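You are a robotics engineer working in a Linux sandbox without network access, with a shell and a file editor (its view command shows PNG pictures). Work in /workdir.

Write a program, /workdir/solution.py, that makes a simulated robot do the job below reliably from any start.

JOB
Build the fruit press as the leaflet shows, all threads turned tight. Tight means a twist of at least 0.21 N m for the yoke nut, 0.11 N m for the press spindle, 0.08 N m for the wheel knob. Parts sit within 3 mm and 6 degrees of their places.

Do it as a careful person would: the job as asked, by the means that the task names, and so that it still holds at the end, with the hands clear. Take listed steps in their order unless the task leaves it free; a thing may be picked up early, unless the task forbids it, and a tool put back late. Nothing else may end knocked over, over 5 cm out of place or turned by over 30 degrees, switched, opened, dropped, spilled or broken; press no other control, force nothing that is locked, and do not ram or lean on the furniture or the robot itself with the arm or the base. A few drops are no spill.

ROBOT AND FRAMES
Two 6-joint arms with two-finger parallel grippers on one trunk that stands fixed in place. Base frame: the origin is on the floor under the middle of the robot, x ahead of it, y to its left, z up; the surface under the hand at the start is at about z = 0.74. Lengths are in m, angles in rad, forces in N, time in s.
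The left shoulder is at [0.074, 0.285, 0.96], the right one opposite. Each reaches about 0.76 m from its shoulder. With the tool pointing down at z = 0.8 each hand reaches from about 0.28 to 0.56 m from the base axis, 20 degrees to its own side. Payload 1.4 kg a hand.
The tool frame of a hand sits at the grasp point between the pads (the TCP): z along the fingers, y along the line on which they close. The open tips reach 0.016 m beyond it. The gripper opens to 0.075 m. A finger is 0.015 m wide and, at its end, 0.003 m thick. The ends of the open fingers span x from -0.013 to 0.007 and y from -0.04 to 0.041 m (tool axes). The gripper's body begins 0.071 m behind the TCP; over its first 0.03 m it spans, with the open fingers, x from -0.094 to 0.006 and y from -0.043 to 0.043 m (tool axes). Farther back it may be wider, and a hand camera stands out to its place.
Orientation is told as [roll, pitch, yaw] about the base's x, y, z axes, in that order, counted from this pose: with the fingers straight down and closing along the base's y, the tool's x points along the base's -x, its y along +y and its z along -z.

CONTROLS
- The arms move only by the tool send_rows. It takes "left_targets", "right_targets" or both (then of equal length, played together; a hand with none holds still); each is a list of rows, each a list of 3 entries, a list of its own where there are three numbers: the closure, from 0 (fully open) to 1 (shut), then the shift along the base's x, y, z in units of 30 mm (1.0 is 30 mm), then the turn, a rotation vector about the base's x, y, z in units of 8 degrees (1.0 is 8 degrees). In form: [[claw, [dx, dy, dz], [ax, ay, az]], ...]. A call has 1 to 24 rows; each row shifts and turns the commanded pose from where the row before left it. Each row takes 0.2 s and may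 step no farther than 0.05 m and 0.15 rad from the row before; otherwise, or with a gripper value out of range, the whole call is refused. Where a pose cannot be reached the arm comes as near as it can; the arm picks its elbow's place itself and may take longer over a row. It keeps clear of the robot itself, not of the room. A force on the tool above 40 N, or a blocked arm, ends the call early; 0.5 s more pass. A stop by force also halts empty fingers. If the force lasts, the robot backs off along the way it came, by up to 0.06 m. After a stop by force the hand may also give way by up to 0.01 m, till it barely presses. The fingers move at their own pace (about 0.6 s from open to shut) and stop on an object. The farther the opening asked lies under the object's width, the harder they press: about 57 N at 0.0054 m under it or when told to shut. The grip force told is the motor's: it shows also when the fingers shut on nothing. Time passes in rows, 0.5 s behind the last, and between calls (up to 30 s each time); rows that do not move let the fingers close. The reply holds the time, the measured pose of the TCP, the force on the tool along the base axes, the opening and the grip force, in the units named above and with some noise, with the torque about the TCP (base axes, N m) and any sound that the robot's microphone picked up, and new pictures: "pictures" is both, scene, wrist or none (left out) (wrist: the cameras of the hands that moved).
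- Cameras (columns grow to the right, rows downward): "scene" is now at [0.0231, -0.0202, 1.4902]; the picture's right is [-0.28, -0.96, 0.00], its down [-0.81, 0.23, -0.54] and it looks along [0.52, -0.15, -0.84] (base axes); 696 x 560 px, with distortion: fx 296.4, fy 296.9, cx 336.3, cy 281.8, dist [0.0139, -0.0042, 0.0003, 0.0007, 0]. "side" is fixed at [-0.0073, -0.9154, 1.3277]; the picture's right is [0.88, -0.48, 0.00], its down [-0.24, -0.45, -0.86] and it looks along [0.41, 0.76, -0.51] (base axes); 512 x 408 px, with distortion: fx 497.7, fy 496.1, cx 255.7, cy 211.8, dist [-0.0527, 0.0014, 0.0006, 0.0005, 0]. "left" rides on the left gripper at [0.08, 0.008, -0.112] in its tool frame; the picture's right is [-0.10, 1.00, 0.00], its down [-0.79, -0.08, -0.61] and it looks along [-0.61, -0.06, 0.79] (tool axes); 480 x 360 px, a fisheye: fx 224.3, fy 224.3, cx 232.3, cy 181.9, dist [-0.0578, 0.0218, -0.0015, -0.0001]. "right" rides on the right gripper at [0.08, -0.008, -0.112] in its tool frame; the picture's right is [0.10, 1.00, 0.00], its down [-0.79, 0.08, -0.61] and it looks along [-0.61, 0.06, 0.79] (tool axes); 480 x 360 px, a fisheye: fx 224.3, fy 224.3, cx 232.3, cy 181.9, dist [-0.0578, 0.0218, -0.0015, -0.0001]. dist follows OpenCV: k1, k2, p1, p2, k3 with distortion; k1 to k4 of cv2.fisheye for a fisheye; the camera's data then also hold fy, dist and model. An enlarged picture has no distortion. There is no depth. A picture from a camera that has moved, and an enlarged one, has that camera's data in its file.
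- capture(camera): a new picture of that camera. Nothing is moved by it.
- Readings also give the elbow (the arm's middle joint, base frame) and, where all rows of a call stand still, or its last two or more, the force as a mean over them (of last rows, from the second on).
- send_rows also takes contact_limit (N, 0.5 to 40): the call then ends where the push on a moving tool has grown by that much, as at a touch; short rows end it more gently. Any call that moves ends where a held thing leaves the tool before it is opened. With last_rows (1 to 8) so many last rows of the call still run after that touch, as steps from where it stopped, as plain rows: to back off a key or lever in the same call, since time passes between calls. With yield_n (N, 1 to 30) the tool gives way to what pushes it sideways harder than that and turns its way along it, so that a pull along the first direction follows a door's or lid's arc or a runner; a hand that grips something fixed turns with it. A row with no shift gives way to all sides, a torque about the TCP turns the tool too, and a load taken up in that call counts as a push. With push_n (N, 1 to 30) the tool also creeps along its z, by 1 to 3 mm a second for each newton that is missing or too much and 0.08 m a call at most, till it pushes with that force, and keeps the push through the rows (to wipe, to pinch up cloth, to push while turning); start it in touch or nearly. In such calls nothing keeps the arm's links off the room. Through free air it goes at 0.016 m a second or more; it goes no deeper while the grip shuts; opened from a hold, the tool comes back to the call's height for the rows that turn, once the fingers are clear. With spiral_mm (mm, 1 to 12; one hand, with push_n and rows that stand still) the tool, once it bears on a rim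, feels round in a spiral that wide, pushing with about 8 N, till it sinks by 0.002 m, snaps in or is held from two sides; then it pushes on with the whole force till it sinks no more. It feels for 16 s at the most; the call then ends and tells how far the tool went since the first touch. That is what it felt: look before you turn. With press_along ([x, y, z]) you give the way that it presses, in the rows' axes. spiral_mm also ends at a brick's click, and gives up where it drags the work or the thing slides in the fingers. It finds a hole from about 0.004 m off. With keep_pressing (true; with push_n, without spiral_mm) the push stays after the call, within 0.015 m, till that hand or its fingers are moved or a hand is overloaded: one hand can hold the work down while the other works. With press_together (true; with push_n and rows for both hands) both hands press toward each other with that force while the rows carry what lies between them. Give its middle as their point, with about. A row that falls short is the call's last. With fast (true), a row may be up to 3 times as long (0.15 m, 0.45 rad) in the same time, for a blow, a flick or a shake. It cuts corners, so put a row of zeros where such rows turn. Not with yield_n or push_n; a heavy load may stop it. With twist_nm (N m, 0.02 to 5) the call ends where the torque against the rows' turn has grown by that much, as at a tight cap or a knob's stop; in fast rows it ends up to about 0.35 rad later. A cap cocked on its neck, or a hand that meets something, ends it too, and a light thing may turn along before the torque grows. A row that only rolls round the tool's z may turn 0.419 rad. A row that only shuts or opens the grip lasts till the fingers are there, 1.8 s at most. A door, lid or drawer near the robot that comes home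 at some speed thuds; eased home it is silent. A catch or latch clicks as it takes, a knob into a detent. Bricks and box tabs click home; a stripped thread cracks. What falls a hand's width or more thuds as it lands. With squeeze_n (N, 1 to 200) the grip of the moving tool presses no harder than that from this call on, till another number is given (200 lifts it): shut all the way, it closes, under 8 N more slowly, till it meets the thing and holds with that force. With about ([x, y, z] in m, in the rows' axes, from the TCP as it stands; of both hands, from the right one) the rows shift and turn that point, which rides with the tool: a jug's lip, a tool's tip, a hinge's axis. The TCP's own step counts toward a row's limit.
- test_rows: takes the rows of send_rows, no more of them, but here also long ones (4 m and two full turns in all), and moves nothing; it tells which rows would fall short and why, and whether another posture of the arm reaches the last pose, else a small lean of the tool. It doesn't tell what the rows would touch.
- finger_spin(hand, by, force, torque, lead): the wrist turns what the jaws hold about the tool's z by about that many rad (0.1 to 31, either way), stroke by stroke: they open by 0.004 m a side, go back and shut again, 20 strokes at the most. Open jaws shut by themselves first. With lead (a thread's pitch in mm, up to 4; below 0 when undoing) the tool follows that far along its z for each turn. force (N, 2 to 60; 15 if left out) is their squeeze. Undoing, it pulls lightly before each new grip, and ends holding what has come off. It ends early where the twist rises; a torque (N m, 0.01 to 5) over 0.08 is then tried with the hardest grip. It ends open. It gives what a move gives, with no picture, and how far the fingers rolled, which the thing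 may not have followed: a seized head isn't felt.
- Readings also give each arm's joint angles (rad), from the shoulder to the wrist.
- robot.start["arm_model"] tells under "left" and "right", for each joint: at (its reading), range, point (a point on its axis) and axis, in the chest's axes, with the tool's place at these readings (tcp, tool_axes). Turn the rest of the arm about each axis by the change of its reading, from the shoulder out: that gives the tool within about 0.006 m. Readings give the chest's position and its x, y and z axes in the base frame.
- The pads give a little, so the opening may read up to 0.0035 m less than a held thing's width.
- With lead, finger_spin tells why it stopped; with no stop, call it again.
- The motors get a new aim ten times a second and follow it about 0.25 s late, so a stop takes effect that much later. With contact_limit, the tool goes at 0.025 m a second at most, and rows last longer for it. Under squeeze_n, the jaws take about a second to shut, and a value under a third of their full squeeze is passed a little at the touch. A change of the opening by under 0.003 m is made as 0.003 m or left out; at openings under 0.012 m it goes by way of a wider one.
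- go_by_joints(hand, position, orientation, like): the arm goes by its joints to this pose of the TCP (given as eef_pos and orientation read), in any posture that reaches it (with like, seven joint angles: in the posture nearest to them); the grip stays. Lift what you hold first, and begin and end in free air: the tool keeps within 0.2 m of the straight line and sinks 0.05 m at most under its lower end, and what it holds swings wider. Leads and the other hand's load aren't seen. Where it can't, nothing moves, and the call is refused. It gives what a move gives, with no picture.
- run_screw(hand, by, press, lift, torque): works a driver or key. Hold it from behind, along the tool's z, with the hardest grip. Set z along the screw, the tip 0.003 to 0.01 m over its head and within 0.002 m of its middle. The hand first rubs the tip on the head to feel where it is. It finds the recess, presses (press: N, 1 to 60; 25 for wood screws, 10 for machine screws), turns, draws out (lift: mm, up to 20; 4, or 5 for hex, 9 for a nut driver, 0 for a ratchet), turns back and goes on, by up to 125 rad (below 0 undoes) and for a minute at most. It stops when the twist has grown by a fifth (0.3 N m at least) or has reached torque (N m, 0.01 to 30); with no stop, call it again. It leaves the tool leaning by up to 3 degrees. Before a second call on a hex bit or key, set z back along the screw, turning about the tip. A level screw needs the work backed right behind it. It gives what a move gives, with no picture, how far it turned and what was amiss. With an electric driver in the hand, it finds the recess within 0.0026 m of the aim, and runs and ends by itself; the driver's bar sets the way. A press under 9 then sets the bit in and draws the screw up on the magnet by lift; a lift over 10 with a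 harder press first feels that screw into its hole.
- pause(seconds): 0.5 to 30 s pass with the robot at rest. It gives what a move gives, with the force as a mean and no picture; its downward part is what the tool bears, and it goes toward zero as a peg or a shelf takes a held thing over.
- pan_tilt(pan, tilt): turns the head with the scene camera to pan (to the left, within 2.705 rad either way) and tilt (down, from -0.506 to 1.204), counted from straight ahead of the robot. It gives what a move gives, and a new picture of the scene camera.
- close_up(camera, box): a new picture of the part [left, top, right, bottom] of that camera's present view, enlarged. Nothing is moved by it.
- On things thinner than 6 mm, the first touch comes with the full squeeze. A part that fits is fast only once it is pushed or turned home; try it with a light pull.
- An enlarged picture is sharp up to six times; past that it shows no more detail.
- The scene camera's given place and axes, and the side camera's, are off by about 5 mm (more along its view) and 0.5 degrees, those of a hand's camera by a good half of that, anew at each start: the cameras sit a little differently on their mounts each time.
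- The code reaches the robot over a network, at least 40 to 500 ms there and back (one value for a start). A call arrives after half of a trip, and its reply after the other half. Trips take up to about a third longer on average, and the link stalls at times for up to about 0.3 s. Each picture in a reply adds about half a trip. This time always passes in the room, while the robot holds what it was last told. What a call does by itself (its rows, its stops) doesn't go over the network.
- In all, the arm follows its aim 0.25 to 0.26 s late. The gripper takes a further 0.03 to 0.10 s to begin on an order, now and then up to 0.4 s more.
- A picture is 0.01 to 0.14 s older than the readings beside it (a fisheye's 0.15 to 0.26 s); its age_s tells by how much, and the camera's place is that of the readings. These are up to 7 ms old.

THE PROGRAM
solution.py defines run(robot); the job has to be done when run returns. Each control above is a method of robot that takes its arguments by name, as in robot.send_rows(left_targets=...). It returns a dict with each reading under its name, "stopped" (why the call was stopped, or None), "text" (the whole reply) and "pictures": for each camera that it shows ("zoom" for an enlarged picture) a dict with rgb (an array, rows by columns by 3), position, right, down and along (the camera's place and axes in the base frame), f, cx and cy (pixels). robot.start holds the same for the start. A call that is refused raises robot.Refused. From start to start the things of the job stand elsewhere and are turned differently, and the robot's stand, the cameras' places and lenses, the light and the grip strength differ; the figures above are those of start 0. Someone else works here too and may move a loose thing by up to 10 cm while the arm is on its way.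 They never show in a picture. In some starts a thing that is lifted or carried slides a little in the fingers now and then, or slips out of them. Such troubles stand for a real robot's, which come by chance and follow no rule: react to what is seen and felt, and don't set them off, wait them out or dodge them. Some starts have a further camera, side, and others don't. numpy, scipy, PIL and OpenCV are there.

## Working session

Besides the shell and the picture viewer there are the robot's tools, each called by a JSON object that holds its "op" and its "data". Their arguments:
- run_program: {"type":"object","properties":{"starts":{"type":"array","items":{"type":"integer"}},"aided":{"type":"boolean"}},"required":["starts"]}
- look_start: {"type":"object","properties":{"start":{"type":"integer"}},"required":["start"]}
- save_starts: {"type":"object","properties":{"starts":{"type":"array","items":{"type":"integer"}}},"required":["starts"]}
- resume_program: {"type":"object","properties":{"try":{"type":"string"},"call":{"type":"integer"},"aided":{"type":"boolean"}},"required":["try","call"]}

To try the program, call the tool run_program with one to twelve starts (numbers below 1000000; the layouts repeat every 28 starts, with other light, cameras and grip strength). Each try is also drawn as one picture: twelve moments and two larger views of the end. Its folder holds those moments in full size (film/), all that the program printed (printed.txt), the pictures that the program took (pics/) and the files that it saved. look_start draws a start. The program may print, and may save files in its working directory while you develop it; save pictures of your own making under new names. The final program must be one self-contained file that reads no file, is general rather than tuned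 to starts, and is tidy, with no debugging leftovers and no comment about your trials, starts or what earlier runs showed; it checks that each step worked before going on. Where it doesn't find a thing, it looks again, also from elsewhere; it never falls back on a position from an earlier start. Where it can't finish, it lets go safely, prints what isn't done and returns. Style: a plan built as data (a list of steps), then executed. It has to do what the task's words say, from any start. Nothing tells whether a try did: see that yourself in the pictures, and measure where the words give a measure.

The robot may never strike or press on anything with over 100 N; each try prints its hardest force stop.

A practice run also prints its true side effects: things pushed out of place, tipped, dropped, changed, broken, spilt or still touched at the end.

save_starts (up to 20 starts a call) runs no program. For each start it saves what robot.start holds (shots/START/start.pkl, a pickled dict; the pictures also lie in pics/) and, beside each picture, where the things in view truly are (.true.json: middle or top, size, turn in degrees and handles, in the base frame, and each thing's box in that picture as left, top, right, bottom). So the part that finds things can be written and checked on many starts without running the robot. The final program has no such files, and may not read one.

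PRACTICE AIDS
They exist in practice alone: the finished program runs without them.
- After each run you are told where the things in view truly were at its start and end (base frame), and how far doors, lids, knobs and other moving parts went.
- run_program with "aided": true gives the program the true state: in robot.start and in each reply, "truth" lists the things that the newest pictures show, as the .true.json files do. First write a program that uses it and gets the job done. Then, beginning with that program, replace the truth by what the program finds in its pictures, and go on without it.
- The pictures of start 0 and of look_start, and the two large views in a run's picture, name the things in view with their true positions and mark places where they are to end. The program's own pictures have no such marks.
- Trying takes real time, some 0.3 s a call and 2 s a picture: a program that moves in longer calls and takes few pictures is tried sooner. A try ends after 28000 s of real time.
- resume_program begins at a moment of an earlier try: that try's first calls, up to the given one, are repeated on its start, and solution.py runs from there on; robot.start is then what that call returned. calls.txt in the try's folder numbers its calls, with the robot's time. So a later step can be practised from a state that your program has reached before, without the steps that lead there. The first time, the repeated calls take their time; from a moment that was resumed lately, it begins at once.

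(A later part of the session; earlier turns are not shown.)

```bash
cd /workdir; wc -l src/*.py dev/*.py solution.py; cat solution.py; cat dev/ed.py
```

```text
   177 src/a_geometry.py
   194 src/b_solids.py
   120 src/c_parts.py
   290 src/d_vision.py
   106 src/e_survey.py
   364 src/f_world.py
    63 src/g_head.py
   294 src/h_arm.py
   367 src/i_planner.py
   480 src/j_job.py
    55 src/k_plan.py
    54 dev/ba.py
    22 dev/c1.py
    14 dev/c2.py
    46 dev/cam.py
    14 dev/crop.py
     6 dev/d1.py
    26 dev/d2.py
    11 dev/d3.py
     7 dev/d4.py
    37 dev/dims.py
    23 dev/drop.py
    18 dev/e1.py
    36 dev/e2.py
     8 dev/e3.py
    11 dev/e4.py
    24 dev/e_.py
     6 dev/ed.py
    17 dev/f1.py
    12 dev/f2.py
    20 dev/f3.py
    14 dev/fd.py
    18 dev/g1.py
    47 dev/g2.py
    12 dev/h1.py
    81 dev/kin.py
    21 dev/lib.py
     4 dev/lt.py
     1 dev/mont_path.py
     5 dev/ov.py
    44 dev/p1.py
    46 dev/p2.py
    16 dev/q1.py
    32 dev/q2.py
    10 dev/q3.py
    10 dev/q4.py
    17 dev/q5.py
    10 dev/q6.py
     8 dev/q7.py
    12 dev/q8.py
    21 dev/q9.py
    13 dev/s1.py
    29 dev/s2.py
    67 dev/shapes_p.py
    18 dev/sm.py
    22 dev/t1.py
    14 dev/t2.py
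    24 dev/t3.py
    25 dev/tmpq.py
    22 dev/truthw.py
     9 dev/w1.py
   102 dev/wrap.py
    37 dev/xscrew.py
    40 dev/xscrew2.py
    11 solution.py
  3784 total
import sys
sys.path.insert(0,'/workdir/dev')
from xscrew2 import *
def run(robot):
    try:
        job,_=begin(robot); plan=make_plan(job.world); del plan[2:4]
        try:
            for step in plan: job.do(step)
        except Exception: crash()
        job.retire(); print([s.text for s in plan if job.left(s)])
    except Exception: crash()
def sub(f,a,b):
    f='/workdir/src/'+f.replace('.py','')+'.py' if '/' not in f else f
    s=open(f).read(); assert s.count(a)==1,(f,a,s.count(a)); open(f,'w').write(s.replace(a,b))
def between(f,a,b,new):
    f='/workdir/src/'+f.replace('.py','')+'.py' if '/' not in f else f
    s=open(f).read(); assert s.count(a)==1,(f,a,s.count(a)); i=s.index(a); j=s.index(b,i+1) if b else len(s); open(f,'w').write(s[:i]+new+s[j:])
```

```bash
cd /workdir; cat src/a_geometry.py src/b_solids.py src/c_parts.py
```

```text
"""Builds the fruit press of the leaflet with a two-armed robot.

Every part has a solid model whose edges are fitted to the pictures. The head camera finds the parts; the hand
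cameras measure where a hand truly is, how a part lies in it and where it has to go. The job is a list of steps
(see make_plan); each step is checked before the next one begins.

Hand frame: origin at the grasp point, x away from the hand's camera, y along the closing line, z up the fingers.
"""
import contextlib
import functools
import itertools
from dataclasses import dataclass

import cv2
import numpy as np
from scipy.spatial import ConvexHull
from scipy.spatial.transform import Rotation

MM = 0.001
DEG = np.pi / 180
UP = np.array([0.0, 0.0, 1.0])
TABLE_Z = 0.74
HANDS = ('left', 'right')

inv = np.linalg.inv
norm = np.linalg.norm


class Failed(Exception):
    """Something that the job needs did not work."""


# ---------------------------------------------------------------- poses

def rx(a):
    c, s = np.cos(a), np.sin(a)
    return np.array([[1, 0, 0], [0, c, -s], [0, s, c]])


def ry(a):
    c, s = np.cos(a), np.sin(a)
    return np.array([[c, 0, s], [0, 1, 0], [-s, 0, c]])


def rz(a):
    c, s = np.cos(a), np.sin(a)
    return np.array([[c, -s, 0], [s, c, 0], [0, 0, 1]])


def rexp(vector):
    return cv2.Rodrigues(np.array(vector, float))[0]


def rlog(R):
    return Rotation.from_matrix(R).as_rotvec()


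def pose(p=(0, 0, 0), R=None):
    T = np.eye(4)
    T[:3, 3] = p
    if R is not None:
        T[:3, :3] = R
    return T


def flat(x, y, yaw=0.0, z=TABLE_Z):
    return pose((x, y, z), rz(yaw))


def shifted(T, by):
    return pose(T[:3, 3] + by, T[:3, :3])


def raised(T, by):
    return shifted(T, UP * by)


def apply(T, points):
    return np.asarray(points, float) @ T[:3, :3].T + T[:3, 3]


def offset(twist):
    return pose(twist[:3], rexp(twist[3:]))


def twist_of(T):
    return np.r_[T[:3, 3], rlog(T[:3, :3])]


def adjoint(T):
    """Turns a small twist in the frame T into one in the frame that T is given in."""
    R = T[:3, :3]
    return np.block([[R, np.cross(T[:3, 3], R.T).T], [np.zeros((3, 3)), R]])


def blend(A, B, share):
    turn = rlog(B[:3, :3] @ A[:3, :3].T)
    return pose(A[:3, 3] + share * (B[:3, 3] - A[:3, 3]), rexp(share * turn) @ A[:3, :3])


def yaw_of(T):
    return np.arctan2(T[1, 0] - T[0, 1], T[0, 0] + T[1, 1])


def tilt_of(T):
    return np.arccos(np.clip(T[2, 2], -1, 1))


def wrap(angle, period=2 * np.pi):
    return (angle + period / 2) % period - period / 2


def heading(angle):
    return np.array([np.cos(angle), np.sin(angle), 0.0])


def bearing(vector):
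    return np.arctan2(vector[1], vector[0])


# ---------------------------------------------------------------- arm kinematics
# Joints, alike for both arms: azimuth, shoulder, elbow, wrist pitch, wrist side tilt, roll.

SHOULDER = {'left': np.array([0.06, 0.3, 0.96]), 'right': np.array([0.06, -0.3, 0.96])}
WRIST = np.array([0.044, 0.0, 0.1663])
UPPER_ARM, FOREARM, FOREARM_BEND, WRIST_LINK = 0.264, np.hypot(0.245, 0.06), np.arctan2(0.245, 0.06), 0.074
STRAIGHT_ELBOW = np.pi / 2 - FOREARM_BEND
JOINT_LOW = np.array([-2.58, -1.5359, STRAIGHT_ELBOW + 0.15, -1.5359, -1.5359, -2.0595])
JOINT_HIGH = np.array([2.58, 2.0595, 3.0543, 1.5359, 1.5359, 2.0595])


def chain(hand, q):
    """The hand's pose, and a point on and the direction of each joint's axis."""
    turn, pitch = rz(q[0]), q[1] + q[2] + q[3] - np.pi
    shoulder = SHOULDER[hand] + turn @ [0.02, 0, 0]
    elbow = shoulder + turn @ ry(q[1]) @ UP * UPPER_ARM
    knuckle = elbow + turn @ ry(q[1] + q[2] - STRAIGHT_ELBOW) @ UP * FOREARM
    link = turn @ ry(pitch)
    wrist = knuckle - link[:, 2] * WRIST_LINK
    R = link @ rx(q[4]) @ rz(q[5])
    points = np.array([SHOULDER[hand], shoulder, elbow, knuckle, wrist, wrist])
    axes = np.array([UP, turn[:, 1], turn[:, 1], turn[:, 1], link[:, 0], R[:, 2]])
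    return pose(wrist - R @ WRIST, R), points, axes


def forward(hand, q):
    return chain(hand, q)[0]


def jacobian(hand, q):
    """How the grasp point moves and the hand turns with each joint, in the base's axes."""
    T, points, axes = chain(hand, q)
    return np.vstack([np.cross(axes, T[:3, 3] - points).T, axes.T])


def inverse(hand, T):
    """Joint angles for one or many poses of the hand; beyond the arm's length the elbow comes out bent backwards."""
    wrist = T[..., :3, 3] + T[..., :3, :3] @ WRIST - SHOULDER[hand]
    azimuth = np.arctan2(wrist[..., 1], wrist[..., 0])
    c, s = np.cos(azimuth)[..., None], np.sin(azimuth)[..., None]
    outward, across = c * T[..., 0, :3] + s * T[..., 1, :3], c * T[..., 1, :3] - s * T[..., 0, :3]
    pitch = np.arctan2(outward[..., 2], T[..., 2, 2])
    x = np.hypot(wrist[..., 0], wrist[..., 1]) - 0.02 + WRIST_LINK * np.sin(pitch)
    z = wrist[..., 2] + WRIST_LINK * np.cos(pitch)
    cosine = (x * x + z * z - UPPER_ARM ** 2 - FOREARM ** 2) / (2 * UPPER_ARM * FOREARM)
    bend = np.arccos(np.clip(cosine, -1, 1)) - np.sqrt(np.maximum(2 * cosine - 2, 0))
    shoulder = np.arctan2(x, z) - np.arctan2(FOREARM * np.sin(bend), UPPER_ARM + FOREARM * np.cos(bend))
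    elbow = bend + STRAIGHT_ELBOW
    return np.stack([azimuth, shoulder, elbow, pitch + np.pi - shoulder - elbow,
                     -np.arcsin(np.clip(across[..., 2], -1, 1)), np.arctan2(across[..., 0], across[..., 1])], -1)


def joint_room(q):
    """How far the nearest joint is from its end (rad); 0.1 rad also stand for 0.01 m that the arm can still stretch."""
    bend, least = q[..., 2] - STRAIGHT_ELBOW, JOINT_LOW[2] - STRAIGHT_ELBOW
    stretch = (UPPER_ARM + FOREARM) / 8 * (bend * np.abs(bend) - least ** 2)
    return np.minimum(np.minimum(q - JOINT_LOW + [0, 0, 9, 0, 0, 0], JOINT_HIGH - q).min(-1), 10 * stretch)

# ---------------------------------------------------------------- solid models (given in mm, kept in m)

EDGE_STEP = 1.2 * MM


def polygon(corners, apothem, phase=0.0):
    """A regular polygon; one of its sides faces the direction phase."""
    angles = phase + (np.arange(corners) + 0.5) * 2 * np.pi / corners
    return np.c_[np.cos(angles), np.sin(angles)] * apothem / np.cos(np.pi / corners)


def rectangle(length, width):
    return np.array([[1, 1], [-1, 1], [-1, -1], [1, -1]]) * [length / 2, width / 2]


def at(x=0.0, y=0.0, z=0.0, R=None):
    return pose(np.array([x, y, z]) * MM, R)


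def line_points(a, b):
    count = max(1, int(norm(b - a) / EDGE_STEP))
    points = a + np.outer((np.arange(count) + 0.5) / count, b - a)
    return np.c_[points, np.tile((b - a) / norm(b - a), (count, 1))]


def outline_points(outline, z):
    if np.isscalar(outline):
        count = max(12, int(2 * np.pi * outline / EDGE_STEP))
        angles = np.arange(count) * 2 * np.pi / count
        c, s = np.cos(angles), np.sin(angles)
        return np.c_[outline * c, outline * s, np.full(count, z), -s, c, np.zeros(count)]
    corners = np.c_[outline, np.full(len(outline), z)]
    return np.vstack([line_points(a, b) for a, b in zip(corners, np.roll(corners, -1, 0))])


def side_planes(outline, inscribed):
    if np.isscalar(outline):
        corners = 12 if outline < 10 * MM else 32
        outline = polygon(corners, outline * (np.cos(np.pi / corners) if inscribed else 1))
    along = np.roll(outline, -1, 0) - outline
    normals = np.c_[along[:, 1], -along[:, 0]] / norm(along, axis=1, keepdims=True)
    return np.c_[normals, np.zeros(len(outline)), -(normals * outline).sum(1)]


@dataclass
class Solid:
    """A convex body less an optional convex hole, both as planes (n, d) with n.p + d < 0 inside."""
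    planes: np.ndarray
    hole: np.ndarray
    edges: np.ndarray        # rows of a point and a direction, on edges that show in pictures
    skin: np.ndarray         # points on its surface
    barrel: tuple = None     # ends and radius of a round side, whose outline depends on the view

    def __post_init__(self):
        self.centre = (self.skin.min(0) + self.skin.max(0)) / 2
        self.radius = norm(self.skin - self.centre, axis=1).max()

    def mark(self, radius, places):
        """Adds the edges of round holes that only need to be seen."""
        rim = outline_points(radius * MM, 0)
        self.edges = np.vstack([self.edges] + [np.c_[apply(place, rim[:, :3]), rim[:, 3:]] for place in places])

    def moved(self, T):
        edges = np.c_[apply(T, self.edges[:, :3]), self.edges[:, 3:] @ T[:3, :3].T]
        return Solid(self.planes @ inv(T), None if self.hole is None else self.hole @ inv(T), edges,
                     apply(T, self.skin), self.barrel and (*apply(T, self.barrel[:2]), self.barrel[2]))

    def depth(self, points):
        """About how deep the points lie inside; below zero outside."""
        depth = -(points @ self.planes[:, :3].T + self.planes[:, 3]).max(1)
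        return depth if self.hole is None else np.minimum(depth, (points @ self.hole[:, :3].T + self.hole[:, 3]).max(1))

    def heights(self, T, x, y):
        """With the solid at T: the height of its top over the points (x, y), or -inf where it is not."""
        def sides(planes):
            planes = planes @ inv(T)
            return x[..., None] * planes[:, 0] + y[..., None] * planes[:, 1] + planes[:, 3], planes[:, 2]
        level, slope = sides(self.planes)
        z = -level / np.where(np.abs(slope) < 1e-6, 1e-6, slope)
        top = np.where(slope > -1e-6, z, np.inf).min(-1)
        there = top > np.where(slope <= -1e-6, z, -np.inf).max(-1)
        if self.hole is not None and abs(T[2, 2]) > 0.99:
            level, slope = sides(self.hole)
            there &= (level + np.where(there, top, 0)[..., None] * slope).max(-1) > 0
        return np.where(there, top, -np.inf)

    def hides(self, points, eye):
        """Which of the points it hides from the eye."""
        def span(planes, margin):
            start = points @ planes[:, :3].T + planes[:, 3] + margin
            rate = planes[:, :3] @ eye + planes[:, 3] + margin - start
            crossing = -start / np.where(np.abs(rate) < 1e-9, 1e-9, rate)
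            return (np.where(rate <= -1e-9, crossing, 0).max(1).clip(0),
                    np.where(rate > -1e-9, crossing, 1).min(1).clip(max=1))
        enter, leave = span(self.planes, 0.15 * MM)
        inside = (leave - enter).clip(0)
        if self.hole is not None:
            hole_enter, hole_leave = span(self.hole, -0.15 * MM)
            inside -= (np.minimum(leave, hole_leave) - np.maximum(enter, hole_enter)).clip(0)
        return inside * norm(points - eye, axis=1) > 0.1 * MM


def prism(outline, z0, z1, hole=None, place=None, show='tbsTBS'):
    """An upright prism of a polygon or a circle (its radius).

    show names the edges to look for in pictures: top, bottom and side, in capitals those of the hole."""
    z0, z1 = z0 * MM, z1 * MM
    edges, skin, barrel = [np.zeros((0, 6))], [], None
    for shape, letters in ((outline, 'tbs'), (hole, 'TBS')):
        if shape is None:
            continue
        shape = shape * MM
        edges += [outline_points(shape, z) for z, letter in zip((z1, z0), letters) if letter in show]
        skin += [outline_points(shape, z)[::3, :3] for z in np.linspace(z0, z1, 2 + int((z1 - z0) / 0.006))]
        if letters[2] in show and not np.isscalar(shape):
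            edges += [line_points(np.r_[corner, z0], np.r_[corner, z1]) for corner in shape]
        elif letters[2] == 's' and 's' in show:
            barrel = (UP * z0, UP * z1, shape)
    planes = np.vstack([side_planes(outline * MM, True), [0, 0, 1, -z1], [0, 0, -1, z0]])
    solid = Solid(planes, None if hole is None else side_planes(hole * MM, False), np.vstack(edges), np.vstack(skin),
                  barrel)
    return solid if place is None else solid.moved(place)


def hull(corners):
    """The convex hull of the corners, with no edges to look for."""
    corners = np.array(corners, float) * MM
    planes = np.unique(ConvexHull(corners).equations.round(7), axis=0)
    skin = np.vstack([line_points(a, b)[::4, :3] for a, b in itertools.combinations(corners, 2)] + [corners])
    skin = skin[(skin @ planes[:, :3].T + planes[:, 3]).max(1) > -0.2 * MM]
    skin = skin[np.unique((skin / 0.004).round(), axis=0, return_index=True)[1]]
    return Solid(planes, None, np.zeros((0, 6)), np.vstack([skin, corners]))


def wire(corners):
    """A line through the corners that shows in pictures and hides nothing."""
    edges = np.vstack([line_points(a * MM, b * MM) for a, b in zip(corners, corners[1:])])
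    return Solid(np.array([[0.0, 0, 0, 1]]), None, edges, edges[:, :3])


class Shape:
    """A rigid union of solids, with its origin in the middle of its foot.

    evidence: the share of its edges that a picture has to show, in all and in the direction that shows worst."""

    def __init__(self, solids, evidence=(0.48, 0.36)):
        self.solids, self.evidence = solids, evidence
        self.edges = np.vstack([solid.edges for solid in solids])
        self.skin = np.vstack([solid.skin for solid in solids])
        self.centre = (self.skin.min(0) + self.skin.max(0)) / 2
        self.radius = norm(self.skin - self.centre, axis=1).max()
        self.height = self.skin[:, 2].max()

    def cloud(self, step):
        """Points all over its surface, about that far apart."""
        grid = np.stack(np.meshgrid(*map(np.arange, self.skin.min(0) + 1e-4, self.skin.max(0), [step] * 3)), -1)
        grid = grid.reshape(-1, 3)
        depth = np.max([solid.depth(grid) for solid in self.solids], 0)
        points = np.vstack([self.skin[::-1], grid[(depth > 0) & (depth < step)]])
        return points[np.unique((points / step * 1.3).round(), axis=0, return_index=True)[1]]

    def lying(self, R):
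        """The pose in which it lies on the ground, turned by R, with its middle over the origin."""
        skin = self.skin @ R.T
        return pose(-np.r_[(R @ self.centre)[:2], skin[:, 2].min()], R)

    def edges_from(self, eye):
        rows = [self.edges]
        for low, high, radius in (solid.barrel for solid in self.solids if solid.barrel):
            axis = (high - low) / norm(high - low)
            toward = eye - low - axis * np.dot(eye - low, axis)
            cosine = radius / max(norm(toward), 1e-9)
            if cosine < 0.7:
                toward /= norm(toward)
                for side in (-1, 1):
                    out = radius * (cosine * toward + side * np.sqrt(1 - cosine ** 2) * np.cross(axis, toward))
                    rows.append(line_points(low + out, high + out))
        return np.vstack(rows)

    def hides(self, points, eye):
        rays = points - eye
        rays /= norm(rays, axis=1, keepdims=True)
        hidden = np.zeros(len(points), bool)

        def passing(thing, among):
            toward = thing.centre - eye
            return among[toward @ toward - (rays[among] @ toward) ** 2 < thing.radius ** 2]
        near = passing(self, np.arange(len(points)))
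        for solid in self.solids if len(near) else ():
            some = passing(solid, near[~hidden[near]])
            if len(some):
                hidden[some] = solid.hides(points[some], eye)
        return hidden


# ---------------------------------------------------------------- the parts (mm)

POST_X, POST_SHOULDER, STUD_TOP, DISH_FLOOR = 94.2, 142.0, 172.0, 22.0
SIEVE_FLOOR, SIEVE_TOP, STAVE_RING, STAVE_LENGTH = 3.0, 18.0, 50.0, 76.0
HOOP_SKIRT, BLOCK_TOP, CAP_SOCKET, CAP_HEIGHT, YOKE_TOP, BUSH_TOP = 12.0, 84.0, 13.5, 17.0, 16.0, 24.0
THREAD_FOOT, HEX_FOOT, HEX_TOP, SQUARE_TOP, SPINDLE_TOP, WHEEL_TOP = 33.5, 64.2, 82.5, 94.8, 108.0, 12.1
HUB_TOP, RACK_FLOOR, HOLDER_FLOOR, NUT_SEAT = 13.0, 8.0, 7.5, 156.5
NUT_LEAD_IN, SPINDLE_LEAD_IN, KNOB_LEAD_IN = 6.0, 3.7, 5.0

# log(red / green) and log(blue / green), less the table's; how far they may stray; how pale they may get
COLOURS = {'table': (0, 0, 0.12, 0), 'cream': (0.14, -0.23, 0.07, 0.7), 'steel': (0.12, -0.13, 0.05, 0.8),
           'green': (-0.42, -0.25, 0.2, 0.5), 'wood': (0.41, -0.52, 0.11, 0.55), 'brown': (0.42, -0.33, 0.12, 0.6),
           'copper': (0.62, -0.55, 0.14, 0.4), 'brass': (0.32, -1.1, 0.17, 0.35), 'red': (1.4, -0.3, 0.3, 0.45),
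           'black': (0.1, -0.1, 0.12, 0.7)}


def around(count, place, phase=0.0):
    """Copies of a place, evenly turned about z."""
    return [at(R=rz(phase + 2 * np.pi * k / count)) @ place for k in range(count)]


def base_shape():
    """Which of its two like sides bears the spout is left open."""
    solids = [prism(79.8, 18.5, 33, 75.1, show='tT'), prism(75.1, 3, DISH_FLOOR, show='t')]
    solids += [prism(rectangle(4.4, 11), DISH_FLOOR, 25.6, place=place, show='tb')
               for place in around(4, at(64.4), np.pi / 4)]
    for side in around(2, at()):
        solids += [prism(5, 0, 22, place=side @ at(0, -80, 17, rx(np.pi / 2)), show=''),
                   prism(rectangle(31.4, 28.5), 0, 20.8, place=side @ at(93.7), show='tb'),
                   prism(7.4, 20.8, POST_SHOULDER, place=side @ at(POST_X)),
                   prism(3.8, POST_SHOULDER, STUD_TOP, place=side @ at(POST_X), show='ts')]
    return Shape(solids)


def sieve_shape():
    side = np.array([[45.6, 12.4], [54.4, 12.4]])
    wedge = np.vstack([side, (side * [1, -1] @ rz(np.pi / 5)[:2, :2].T)[::-1]])
    walls = ((57.4, 55.9, SIEVE_TOP, 'tbsT'), (55.9, 54.4, 16.4, 'T'), (45.6, 44.1, 16.4, 'tb'), (44.1, 42.6, SIEVE_TOP, 'tTBS'))
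    return Shape([prism(60.4, 0, SIEVE_FLOOR, show='t')]
                 + [prism(polygon(10, outer), SIEVE_FLOOR, top, polygon(10, inner), show=show)
                    for outer, inner, top, show in walls]
                 + [prism(wedge, SIEVE_FLOOR, 17, place=place, show='t') for place in around(10, at())])


def rack_shape():
    return Shape([prism(rectangle(95.7, 272.4), 0, RACK_FLOOR, show='b'),
                  prism(rectangle(46.5, 272.4), RACK_FLOOR, 23.7, show='ts')]
                 + [prism(rectangle(14.9, 272.4), RACK_FLOOR, 23.7, place=place, show='ts')
                    for place in around(2, at(40.4))])


def yoke_shape():
    bar = prism(rectangle(214.3, 26), 0, YOKE_TOP)
    bar.mark(4.4, around(2, at(POST_X, z=YOKE_TOP)))
    return Shape([bar, prism(12.6, YOKE_TOP, BUSH_TOP, 8.8, show='tbsT')])


def spindle_shape():
    return Shape([prism(5.8, 0, THREAD_FOOT, show='bs'), prism(6.9, THREAD_FOOT, HEX_FOOT, show='s'),
                  prism(polygon(6, 10.8), HEX_FOOT, HEX_TOP), prism(rectangle(9, 9), HEX_TOP, SQUARE_TOP),
                  prism(2.4, SQUARE_TOP, SPINDLE_TOP)])


def wheel_shape():
    return Shape([prism(45.8, 0, WHEEL_TOP, 36.1), prism(rectangle(20, 20), 0, HUB_TOP, rectangle(10.2, 10.2))]
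                 + [prism(rectangle(26.5, 7.2), 2.9, 9.5, place=place, show='tb') for place in around(4, at(23.2))])


def pinch(x, y, z, axis_deg, width):
    """A place for the pads: a frame between them whose y is the closing line, and the width there."""
    return at(x, y, z, rz((axis_deg - 90) * DEG)), width * MM


@dataclass(eq=False)
class Kind:
    """What is known of a part before it is seen."""
    name: str
    shape: Shape
    colours: tuple
    looks: int               # turns about z at which it looks the same; 0 where it is round
    folds: int               # turns about z at which it fits the hand and its place
    pinches: tuple = ()
    twins: int = 1           # further turns at which it looks much the same
    rests: tuple = ()        # how it may be turned after a fall
    makeshifts: tuple = ()   # pinches that only do for bringing it to where it is taken anew
    topples: bool = False    # whether it stands badly on the bare table


ON_ITS_SIDE = (ry(np.pi / 2),)
BASE = Kind('base', base_shape(), ('cream', 'green', 'steel'), 2, 2,
            tuple(pinch(*77.5 * heading(angle * DEG)[:2], 31, angle, 4.7) for angle in range(30, 151, 10)), 2)
SIEVE = Kind('sieve', sieve_shape(), ('steel',), 10, 10, (pinch(STAVE_RING, 0, 11, 0, 14.8), pinch(STAVE_RING, 0, 14, 0, 14.8)))
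STAVE = Kind('stave', Shape([prism(rectangle(7.8, 23.6), 0, STAVE_LENGTH)], (0.48, 0.3)), ('wood',), 2, 2,
             (pinch(0, 0, 70, 0, 8),), rests=tuple(turn(lean * DEG) for turn in (ry, rx) for lean in (90, 72, 50, 25)),
             makeshifts=(*(pinch(x, 0, 68, 90, 23.6) for x in (0, 4, 6.5)), *(pinch(0, y, 68, 0, 8) for y in (8, 14))),
             topples=True)
HOOP = Kind('hoop', Shape([prism(polygon(10, 58.4), HOOP_SKIRT, 14.9, polygon(10, 45.6), show='tTB'),
                           prism(polygon(10, 58.4), 0, HOOP_SKIRT, polygon(10, 55), show='bs')]),
            ('steel',), 10, 10, (pinch(52.2, 0, 13, 0, 12.7),))
BLOCK = Kind('block', Shape([prism(40.1, 0, 13.5), prism(13.8, 13.5, BLOCK_TOP)]), ('wood',), 0, 24,
             (pinch(0, 0, 76, 0, 27.6),), rests=(ry(110.5 * DEG),))
CAP = Kind('cap', Shape([prism(17.2, 0, CAP_HEIGHT)]), ('copper',), 0, 24, (pinch(0, 0, 12, 0, 34.2),), rests=ON_ITS_SIDE)
YOKE = Kind('yoke', yoke_shape(), ('green', 'brass'), 2, 2, (pinch(0, 0, 11, 90, 26),), rests=(rx(np.pi / 2),),
            makeshifts=(pinch(0, 0, 23, 0, 25.2), pinch(28, 0, 12, 90, 26), pinch(45, 0, 12, 90, 26)))
NUT = Kind('nut', Shape([prism(8, 0, 3.4, show=''), prism(14.6, 3.4, 15.5, 4.2, show='tbsT')], (0.41, 0.31)),
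           ('brass',), 0, 24, (pinch(0, 0, 10.5, 0, 29.6),), rests=ON_ITS_SIDE)
SPINDLE = Kind('spindle', spindle_shape(), ('steel',), 2, 6, (pinch(0, 0, 75, 0, 21.6),), 12, (ry(85.5 * DEG),),
               (pinch(0, 0, 75, 30, 23.5),), topples=True)
WHEEL = Kind('wheel', wheel_shape(), ('red',), 4, 4, (pinch(29, 29, 11, 45, 9.7),))
KNOB = Kind('knob', Shape([prism(9, 0, 2.5, show=''), prism(13.2, 2.5, 14.8), prism(9.1, 13.8, 14.8, show='t')],
                          (0.31, 0.23)), ('black',), 0, 24, (pinch(0, 0, 10.5, 0, 26.4),), rests=ON_ITS_SIDE)
RACK = Kind('rack', rack_shape(), ('brown', 'wood'), 2, 2)
HOLDER = Kind('holder', Shape([prism(rectangle(59.2, 59.2), 0, HOLDER_FLOOR, show='tb'),
                               prism(15.7, HOLDER_FLOOR, 33.4, 6.4, show='tbsT')]), ('brown',), 4, 4)

LEAST_MATCH = {BASE: 0.45, RACK: 0.5, SIEVE: 0.5, HOOP: 0.6, BLOCK: 0.7, YOKE: 0.7, HOLDER: 0.5, WHEEL: 0.55, CAP: 0.78,
               NUT: 0.62, KNOB: 0.72, STAVE: 0.7, SPINDLE: 0.6}      # share of edges that have to be in a picture
RACK_SLOTS = [at(row, 55 * k, RACK_FLOOR) for row in (-28.1, 28.1) for k in range(-2, 3)]
```

```bash
cd /workdir; cat src/d_vision.py src/e_survey.py
```

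```text
# ---------------------------------------------------------------- pictures

class View:
    """A picture with its camera."""

    def __init__(self, picture):
        self.rgb = picture['rgb']
        self.size = np.array(self.rgb.shape[1::-1])
        self.focal = np.array([picture['f'], picture.get('fy', picture['f'])])
        self.centre = np.array([picture['cx'], picture['cy']])
        self.model, self.dist = picture.get('model'), picture.get('dist')
        u, _, v = np.linalg.svd(np.c_[picture['right'], picture['down'], picture['along']])
        self.pose = pose(picture['position'], u @ v)
        smooth = cv2.GaussianBlur(self.rgb.astype(np.float32), (0, 0), 0.7)
        self.gx = cv2.Sobel(smooth, cv2.CV_32F, 1, 0, scale=1 / 8)
        self.gy = cv2.Sobel(smooth, cv2.CV_32F, 0, 1, scale=1 / 8)
        self.faint = max(1.5, 1.7 * np.median(np.sqrt((self.gx ** 2 + self.gy ** 2).sum(2))[::3, ::3]))
        self.screens, self._edge_maps = [], {}      # screens: the parts of the hand in it

    def palette(self):
        return Palette(self)

    def _pixels(self, local):
        k = self.dist
        if self.model == 'fisheye':
            r = norm(local[..., :2], axis=-1, keepdims=True) + 1e-12
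            angle = np.arctan2(r, local[..., 2:])
            plane = local[..., :2] / r * angle * np.polyval([*k[::-1], 1], angle ** 2)
        else:
            plane = local[..., :2] / np.maximum(local[..., 2:], 1e-3)
            if self.model == 'radial':
                a, b = plane[..., :1], plane[..., 1:]
                r2 = np.minimum(a * a + b * b, 3)
                plane = plane * (1 + k[0] * r2 + k[1] * r2 * r2) + np.concatenate(
                    [2 * k[2] * a * b + k[3] * (r2 + 2 * a * a), k[2] * (r2 + 2 * b * b) + 2 * k[3] * a * b], -1)
        return plane * self.focal + self.centre

    def project(self, points):
        return self._pixels((np.asarray(points, float) - self.pose[:3, 3]) @ self.pose[:3, :3])

    def slopes(self, points):
        """The points' pixels, and how these move with the points (n by 2 by 3)."""
        pixels = self.project(points)
        return pixels, np.stack([(self.project(points + step) - pixels) / 1e-5 for step in np.eye(3) * 1e-5], -1)

    def inside(self, pixels, border=3):
        within = ((pixels >= border) & (pixels <= self.size - 1 - border)).all(-1)
        if self.model == 'fisheye':
            within &= norm((pixels - self.centre) / self.focal, axis=-1) < 1.02
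        return within

    def colours(self, pixels):
        where = np.clip(np.round(pixels).astype(int), 0, self.size - 1)
        return self.rgb[where[..., 1], where[..., 0]].astype(float)

    def _strength(self, across2, along2):
        power = np.maximum(across2 - 2 * along2, 0)
        return power / (power + 4 * self.faint ** 2) * (power > self.faint ** 2)

    def edges_across(self, pixels, normals, reach, keep=4):
        """The strongest edges on a line through each pixel: their offsets along the normal, and strengths."""
        steps = np.arange(-reach - 1, reach + 1.01, 0.5, dtype=np.float32)
        grid = (pixels[:, None] + steps[:, None] * normals[:, None]).astype(np.float32)
        gx, gy = (cv2.remap(g, grid, None, cv2.INTER_CUBIC) for g in (self.gx, self.gy))
        nx, ny = normals[:, :1, None].astype(np.float32), normals[:, 1:, None].astype(np.float32)
        across, along = ((gx * nx + gy * ny) ** 2).sum(2), ((gy * nx - gx * ny) ** 2).sum(2)
        before, here, after = across[:, :-2], across[:, 1:-1], across[:, 2:]
        strength = self._strength(here, along[:, 1:-1]) * ((here >= before) & (here > after))
        where = steps[1:-1] + 0.25 * (after - before) / np.maximum(2 * here - before - after, 1e-6)
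        best = np.argsort(-strength * (1 - 0.3 * (steps[1:-1] / reach) ** 2), 1)[:, :keep]
        return np.take_along_axis(where, best, 1).clip(-99, 99), np.take_along_axis(strength, best, 1)

    def edge_maps(self, width=3):
        """For eight directions, how much each pixel's neighbourhood stands out by an edge across that direction."""
        if width not in self._edge_maps:
            xx, xy, yy = (self.gx ** 2).sum(2), (self.gx * self.gy).sum(2), (self.gy ** 2).sum(2)
            maps = []
            for angle in np.arange(8) * np.pi / 8:
                c, s = np.float32(np.cos(angle)), np.float32(np.sin(angle))
                across = c * c * xx + 2 * c * s * xy + s * s * yy
                edges = self._strength(across, 1.5 * (xx + yy - across)).astype(np.float32)
                near = cv2.GaussianBlur(cv2.dilate(edges, np.ones((width, width))), (0, 0), width / 3)
                maps.append(near - 0.5 * cv2.blur(near, (7 * width, 7 * width)))
            self._edge_maps[width] = np.pad(np.array(maps), ((0, 0), (1, 1), (1, 1)))
        return self._edge_maps[width]


# ---------------------------------------------------------------- fitting models to a picture

@dataclass(eq=False)
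class Freedom:
    """How far something may lie from where it is thought to be: columns of spread are twists in the pivot frame."""
    pivot: np.ndarray
    spread: np.ndarray

    def motion(self, amounts):
        return self.pivot @ offset(self.spread @ amounts) @ inv(self.pivot)

    def rates(self, points):
        """How the points move with each column (n by 3 by columns)."""
        shifts, turns = self.pivot[:3, :3] @ self.spread[:3], self.pivot[:3, :3] @ self.spread[3:]
        return shifts + np.cross(turns.T, (points - self.pivot[:3, 3])[:, None]).transpose(0, 2, 1)


def freedom(pivot, shift_mm, turn_deg):
    spread = np.diag(np.r_[np.broadcast_to(shift_mm, 3) * MM, np.broadcast_to(turn_deg, 3) * DEG])
    return Freedom(pivot, spread[:, spread.any(0)])


@dataclass(eq=False)
class Item:
    """A shape in a fit. It moves with its freedoms; one that rides on the hand keeps its place in the picture."""
    shape: Shape
    pose: np.ndarray
    freedoms: tuple = ()
    rides: bool = False
    seen: int = 0            # edge points in view
    match: float = 0.0       # share of them that lie on an edge of the picture
    weakest: float = 0.0     # the same for the direction of edges that fits worst

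    @property
    def fits(self):
        return self.seen >= 12 and self.match >= self.shape.evidence[0] and self.weakest >= self.shape.evidence[1]


def hidden(points, eye, items):
    """Which points the items hide from the eye."""
    behind = np.zeros(len(points), bool)
    for item in items:
        back = inv(item.pose)
        behind[~behind] = item.shape.hides(apply(back, points[~behind]), apply(back, eye))
    return behind


class Fit:
    """Moves a camera and some items, within their freedoms, till the items' edges lie on those of a picture."""
    SPACING = 3.0            # px between edge points
    NOISE = 1.2              # px; allows for errors that neighbouring points share

    def __init__(self, view, items, camera=None, screens=(), after=None):
        """after: a fit of other items to the same picture, whose result is taken as given."""
        self.view, self.items, self.camera, self.screens = view, items, camera, list(screens)
        self.columns, count = (dict(after.columns), len(after.amounts)) if after else ({}, 0)
        for free in ([camera] if camera else []) + [f for item in items for f in item.freedoms]:
            if free not in self.columns:
                self.columns[free] = slice(count, count + free.spread.shape[1])
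                count += free.spread.shape[1]
        self.amounts, self.covariance, self.score = np.zeros(count), np.eye(count), 0.0
        if after:
            known = len(after.amounts)
            self.amounts[:known], self.covariance[:known, :known] = after.amounts, after.covariance
        self.expected, self.sureness = self.amounts.copy(), inv(self.covariance)

    def start_from(self, other):
        for free in self.columns.keys() & other.columns.keys():
            self.amounts[self.columns[free]] = other.amounts[other.columns[free]]
        return self

    def moved(self, free):
        return free.motion(self.amounts[self.columns[free]]) if free else np.eye(4)

    def pose_of(self, item):
        """The item's fitted pose; for one that rides, as it would be with the camera unmoved."""
        T = item.pose
        for free in item.freedoms[::-1]:
            T = self.moved(free) @ T
        return T

    def _apparent(self, item):
        return self.pose_of(item) if item.rides else inv(self.moved(self.camera)) @ self.pose_of(item)

    def _sample(self):
        """Picks the edge points that are in view."""
        eye, poses = self.view.pose[:3, 3], [self._apparent(item) for item in self.items + self.screens]
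        local, owner = [], []
        for index, (item, T) in enumerate(zip(self.items, poses)):
            edges = item.shape.edges_from(apply(inv(T), eye))
            scale = self.view.focal[0] / norm(apply(T, item.shape.centre) - eye)
            edges = edges[::max(1, int(round(self.SPACING / (scale * EDGE_STEP))))]
            points = apply(T, edges[:, :3])
            rays = (points - eye) / norm(points - eye, axis=1, keepdims=True)
            good = self.view.inside(self.view.project(points)) & (rays @ self.view.pose[:3, 2] > 0.2)
            good &= np.abs((rays * (edges[:, 3:] @ T[:3, :3].T)).sum(1)) < 0.96
            local.append(edges[good])
            owner.append(np.full(good.sum(), index))
        self.local, self.owner = np.vstack(local), np.concatenate(owner)
        visible = ~hidden(self._points()[0], eye, [Item(item.shape, T) for item, T in zip(self.items + self.screens, poses)])
        self.local, self.owner = self.local[visible], self.owner[visible]
        return len(self.owner) >= 8

    def count(self):
        """How many edge points are in view."""
        self._sample()
        return len(self.owner)

    def _points(self):
        poses = np.array([self._apparent(item) for item in self.items])[self.owner]
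        return (np.einsum('nij,nj->ni', poses[:, :3, :3], self.local[:, :3]) + poses[:, :3, 3],
                np.einsum('nij,nj->ni', poses[:, :3, :3], self.local[:, 3:]))

    def _linearise(self):
        """The points' pixels, the edges' normals there, and how the pixels move with the amounts."""
        points, directions = self._points()
        pixels, slopes = self.view.slopes(points)
        along = np.einsum('nij,nj->ni', slopes, directions)
        normals = np.c_[-along[:, 1], along[:, 0]] / (norm(along, axis=1, keepdims=True) + 1e-12)
        rates = np.zeros((len(points), 3, len(self.amounts)))
        camera = self.moved(self.camera)
        for index, item in enumerate(self.items):
            mine = np.flatnonzero(self.owner == index)
            for free in item.freedoms if len(mine) else ():
                rates[mine, :, self.columns[free]] = (free.rates(points[mine]) if item.rides else
                                                      camera[:3, :3].T @ free.rates(apply(camera, points[mine])))
        if self.camera:
            fixed = ~np.array([item.rides for item in self.items])[self.owner]
            rates[fixed, :, self.columns[self.camera]] = -self.camera.rates(points[fixed])
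        return pixels, normals, slopes @ rates

    def refine(self, reaches=(5, 2.5), resample=True):
        """Pulls the edges onto those of the picture, from as many pixels away as the first reach."""
        for reach in reaches:
            if resample and not self._sample():
                self.score = 0.0
                for item in self.items:
                    item.seen, item.match, item.weakest = 0, 0.0, 0.0
                return self
            pixels, normals, rates = self._linearise()
            where, strength = self.view.edges_across(pixels, normals, reach)
            J, start = np.einsum('ni,nik->nk', normals, rates), self.amounts.copy()
            for width in np.geomspace(reach / 1.7, 0.7, 7):
                misses = where - (J @ (self.amounts - start))[:, None]
                pull = strength * np.exp(-0.5 * (misses / width) ** 2)
                weight = pull.sum(1) / (pull.sum(1) + 0.15) / max(self.NOISE, width) ** 2
                miss = (pull * misses).sum(1) / (pull.sum(1) + 1e-9)
                information = J.T @ (J * weight[:, None]) + self.sureness
                self.amounts = self.amounts + np.linalg.solve(
                    information, J.T @ (weight * miss) - self.sureness @ (self.amounts - self.expected))
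        self.covariance = inv(information)
        misses = where - (J @ (self.amounts - start))[:, None]
        self.hits = (np.minimum(2 * strength, 1) * np.exp(-0.5 * (misses / 0.9) ** 2)).max(1)
        surprise = self.amounts - self.expected
        self.score = self.hits.sum() - 0.25 * len(self.hits) - 0.5 * surprise @ self.sureness @ surprise
        facing = (normals @ [np.cos(np.arange(12) * np.pi / 12), np.sin(np.arange(12) * np.pi / 12)]) ** 4
        for index, item in enumerate(self.items):
            mine = self.owner == index
            item.seen, item.match = mine.sum(), self.hits[mine].sum() / max(mine.sum(), 1)
            item.weakest = ((self.hits[mine] @ facing[mine] + 4 * item.match) / (facing[mine].sum(0) + 4)).min()
        return self

    def search(self, tries=4, budget=12000):
        """Tries a grid over the freedoms that move the picture most, then refines the best places."""
        if not self._sample():
            return self.refine()
        pixels, normals, rates = (a[::max(1, len(self.owner) // 350)] for a in self._linearise())
        spread = np.linalg.cholesky(inv(self.sureness))
        _, sizes, ways = np.linalg.svd(rates.reshape(-1, len(spread)) @ spread / np.sqrt(len(pixels)), False)
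        step = 2.0
        while np.prod(2 * np.floor(2.7 * sizes / step) + 1) > budget:
            step *= 1.1
        counts = np.floor(2.7 * sizes / step).astype(int)
        used = np.flatnonzero(counts)
        if not len(used):
            return self.refine()
        grid = np.array(list(itertools.product(*(range(-n, n + 1) for n in counts[used]))), float)
        strides = spread @ ways[used].T * step / sizes[used]
        sigmas = norm(grid * step / sizes[used], axis=1)
        grid, sigmas = grid[sigmas < 3.3], sigmas[sigmas < 3.3]
        shifts = (rates @ strides).astype(np.float32) @ grid.T.astype(np.float32)
        columns, rows = (np.clip(shifts[:, k] + (pixels[:, k, None] + 1.5).astype(np.float32), 0,
                                 self.view.size[k] + 1).astype(np.int32) for k in (0, 1))
        direction = np.round(np.arctan2(normals[:, 1], normals[:, 0]) / (np.pi / 8)).astype(int) % 8
        maps = self.view.edge_maps(2 * int(max(1, step / 2.5)) + 1)
        scores = maps[direction[:, None], rows, columns].mean(0) - 0.002 * sigmas ** 2
        start, results, top = self.amounts, [], scores.max()
        for _ in range(tries):
            best = scores.argmax()
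            if results and scores[best] < 0.7 * top:
                break
            self.amounts = start + strides @ grid[best]
            self.refine((max(4, 1.5 * step), max(3, 0.8 * step), 2.5), resample=False)
            results.append((self.score, self.amounts))
            scores[norm(grid - grid[best], axis=1) < 2.5] = -9
        self.amounts = max(results, key=lambda result: result[0])[1]
        return self.refine((3, 2))

    @property
    def match(self):
        return sum(item.match * item.seen for item in self.items) / max(1, sum(item.seen for item in self.items))


# ---------------------------------------------------------------- finding things in a wide picture

def ground_grid(step, z=TABLE_Z):
    """Points on the table's plane, as far as any arm reaches."""
    x, y = np.meshgrid(np.arange(0.08, 0.9, step), np.arange(-0.8, 0.8, step), indexing='ij')
    points = np.c_[x.ravel(), y.ravel(), np.full(x.size, z)]
    return points[np.min([norm(points[:, :2] - SHOULDER[hand][:2], axis=1) for hand in HANDS], 0) < 0.8]


def stitched(tiles):
    """One picture out of enlarged pictures from one place."""
    f = np.mean([tile['f'] for tile in tiles])
    boxes = np.array([(np.array([[0, 0], tile['rgb'].shape[1::-1]]) - [tile['cx'], tile['cy']]) * f / tile['f']
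                      for tile in tiles])
    low = boxes[:, 0].min(0)
    size = tuple((boxes[:, 1].max(0) - low).astype(int).tolist())
    rgb = np.zeros((size[1], size[0], 3), np.uint8)
    for tile, box in zip(tiles, boxes):
        warp = np.c_[np.eye(2) * f / tile['f'], box[0] - low]
        cv2.warpAffine(tile['rgb'], warp, size, rgb, cv2.INTER_CUBIC, cv2.BORDER_TRANSPARENT)
    return {**tiles[0], 'rgb': rgb, 'f': f, 'cx': -low[0], 'cy': -low[1]}


class Palette:
    """The colours of a picture, counted from that of the table, which is what most of the work area shows."""

    def __init__(self, view):
        self.masks = {}
        logs = np.log(cv2.GaussianBlur(view.rgb.astype(np.float32), (0, 0), 1.0) + 3)
        self.chroma, self.light = logs[..., [0, 2]] - logs[..., 1:2], logs[..., 1]
        pixels = view.project(ground_grid(0.008))
        columns, rows = pixels[view.inside(pixels)].round().astype(int).T
        lit = self.light[rows, columns] > np.percentile(self.light[rows, columns], 80) - 0.6
        chroma, light = self.chroma[rows, columns][lit], self.light[rows, columns][lit]
        blueness = chroma[:, 1] - chroma[:, 0]
        table = np.abs(blueness - np.percentile(blueness, 80)) < 0.07
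        self.chroma -= np.median(chroma[table], 0)
        self.light -= np.median(light[table])

    def mask(self, names):
        """How much each pixel is like one of these colours, which bright light may bleach."""
        if not self.masks.keys() >= set(names):
            for name in set(names) - self.masks.keys():
                colour, spread = np.float32(COLOURS[name][:2]), COLOURS[name][2]
                strength = np.clip(self.chroma @ colour / max(colour @ colour, 1e-6), COLOURS[name][3], 1.3)
                stray = ((self.chroma - strength[..., None] * colour) ** 2).sum(2)
                self.masks[name] = np.exp(-0.5 * stray / (spread * (0.5 + 0.5 * strength)) ** 2)
                if name == 'black':
                    self.masks[name] *= self.light < cv2.blur(self.light, (61, 61)) - 0.3
        return np.max([self.masks[name] for name in names], 0)


def outline_from_above(shape, rest):
    """Edge points, points on the top, and points on the table around it, for a shape that lies in the pose rest."""
    edges = np.c_[apply(rest, shape.edges[:, :3]), shape.edges[:, 3:] @ rest[:3, :3].T]
    eye = apply(inv(rest), UP * 5)
    edges = edges[~shape.hides(shape.edges[:, :3], eye) & (np.abs(edges[:, 5]) < 0.7)]
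    skin = apply(rest, shape.skin)
    low, high = skin.min(0)[:2] - 0.012, skin.max(0)[:2] + 0.012
    x, y = np.random.default_rng(0).uniform(low, high, (1500, 2)).T
    z = np.max([solid.heights(rest, x, y) for solid in shape.solids], 0)
    tops, beside = np.c_[x, y, z][z > 0], np.c_[x, y, 0 * x][z <= 0]
    return edges[np.linspace(0, len(edges) - 1, 70).astype(int)], tops[:40], beside[:25]


def candidates(view, mask, shape, rest, looks, places, count=4):
    """The likeliest poses of a shape on the table, by its colour's mask and by the picture's edges."""
    edges, tops, beside = outline_from_above(shape, rest)
    reach = norm(tops[:, :2], axis=1).max()
    turns = [rz(yaw) for yaw in (np.arange(0, 2 * np.pi / looks, min(0.25, 0.005 / reach)) if looks else [0])]
    places = places[view.inside(view.project(places))]
    if not len(places):
        return []
    maps, mask = view.edge_maps(), np.pad(mask, 1)

    def scores(places, turns, by_edges):
        pixels, slopes = (a.astype(np.float32) for a in view.slopes(places))

        def cells(points):
            where = (slopes.reshape(-1, 3) @ points.T.astype(np.float32)).reshape(len(places), 2, -1) + pixels[..., None]
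            return tuple(np.clip(where[:, k] + 1.5, 0, view.size[k] + 1).astype(np.int32) for k in (1, 0))
        rows = []
        for turn in turns:
            rows.append(0.4 * mask[cells(tops @ turn.T)].mean(1) - 0.4 * mask[cells(beside @ turn.T)].mean(1))
            if by_edges:
                along = slopes @ turn @ edges[:, 3:].T
                direction = np.round(np.arctan2(along[:, 0], -along[:, 1]) / (np.pi / 8)).astype(int) % 8
                rows[-1] += maps[(direction, *cells(edges[:, :3] @ turn.T))].mean(1)
        return np.array(rows)
    places = places[np.argsort(-scores(places, turns[::4], False).max(0))[:500]]
    places = (places[:, None] + np.array(list(itertools.product((-2, 2), (-2, 2), (0,)))) * MM).reshape(-1, 3)
    table, found = scores(places, turns, True), []
    for _ in range(count):
        turn, place = np.unravel_index(table.argmax(), table.shape)
        found.append(pose(places[place], turns[turn]) @ rest)
        table[:, norm(places - places[place], axis=1) < min(0.5 * reach, 0.012)] = -9
    return found


def colour_share(view, mask, shape, T, rest, screens):
    """How much of the visible top of a shape at T has its colour."""
    points = apply(T @ inv(rest), outline_from_above(shape, rest)[1])
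    pixels = view.project(points[~hidden(points, view.pose[:3, 3], screens)])
    return mask[tuple(pixels[view.inside(pixels)].round().astype(int).T[::-1])].sum() / max(len(pixels), 10)
```

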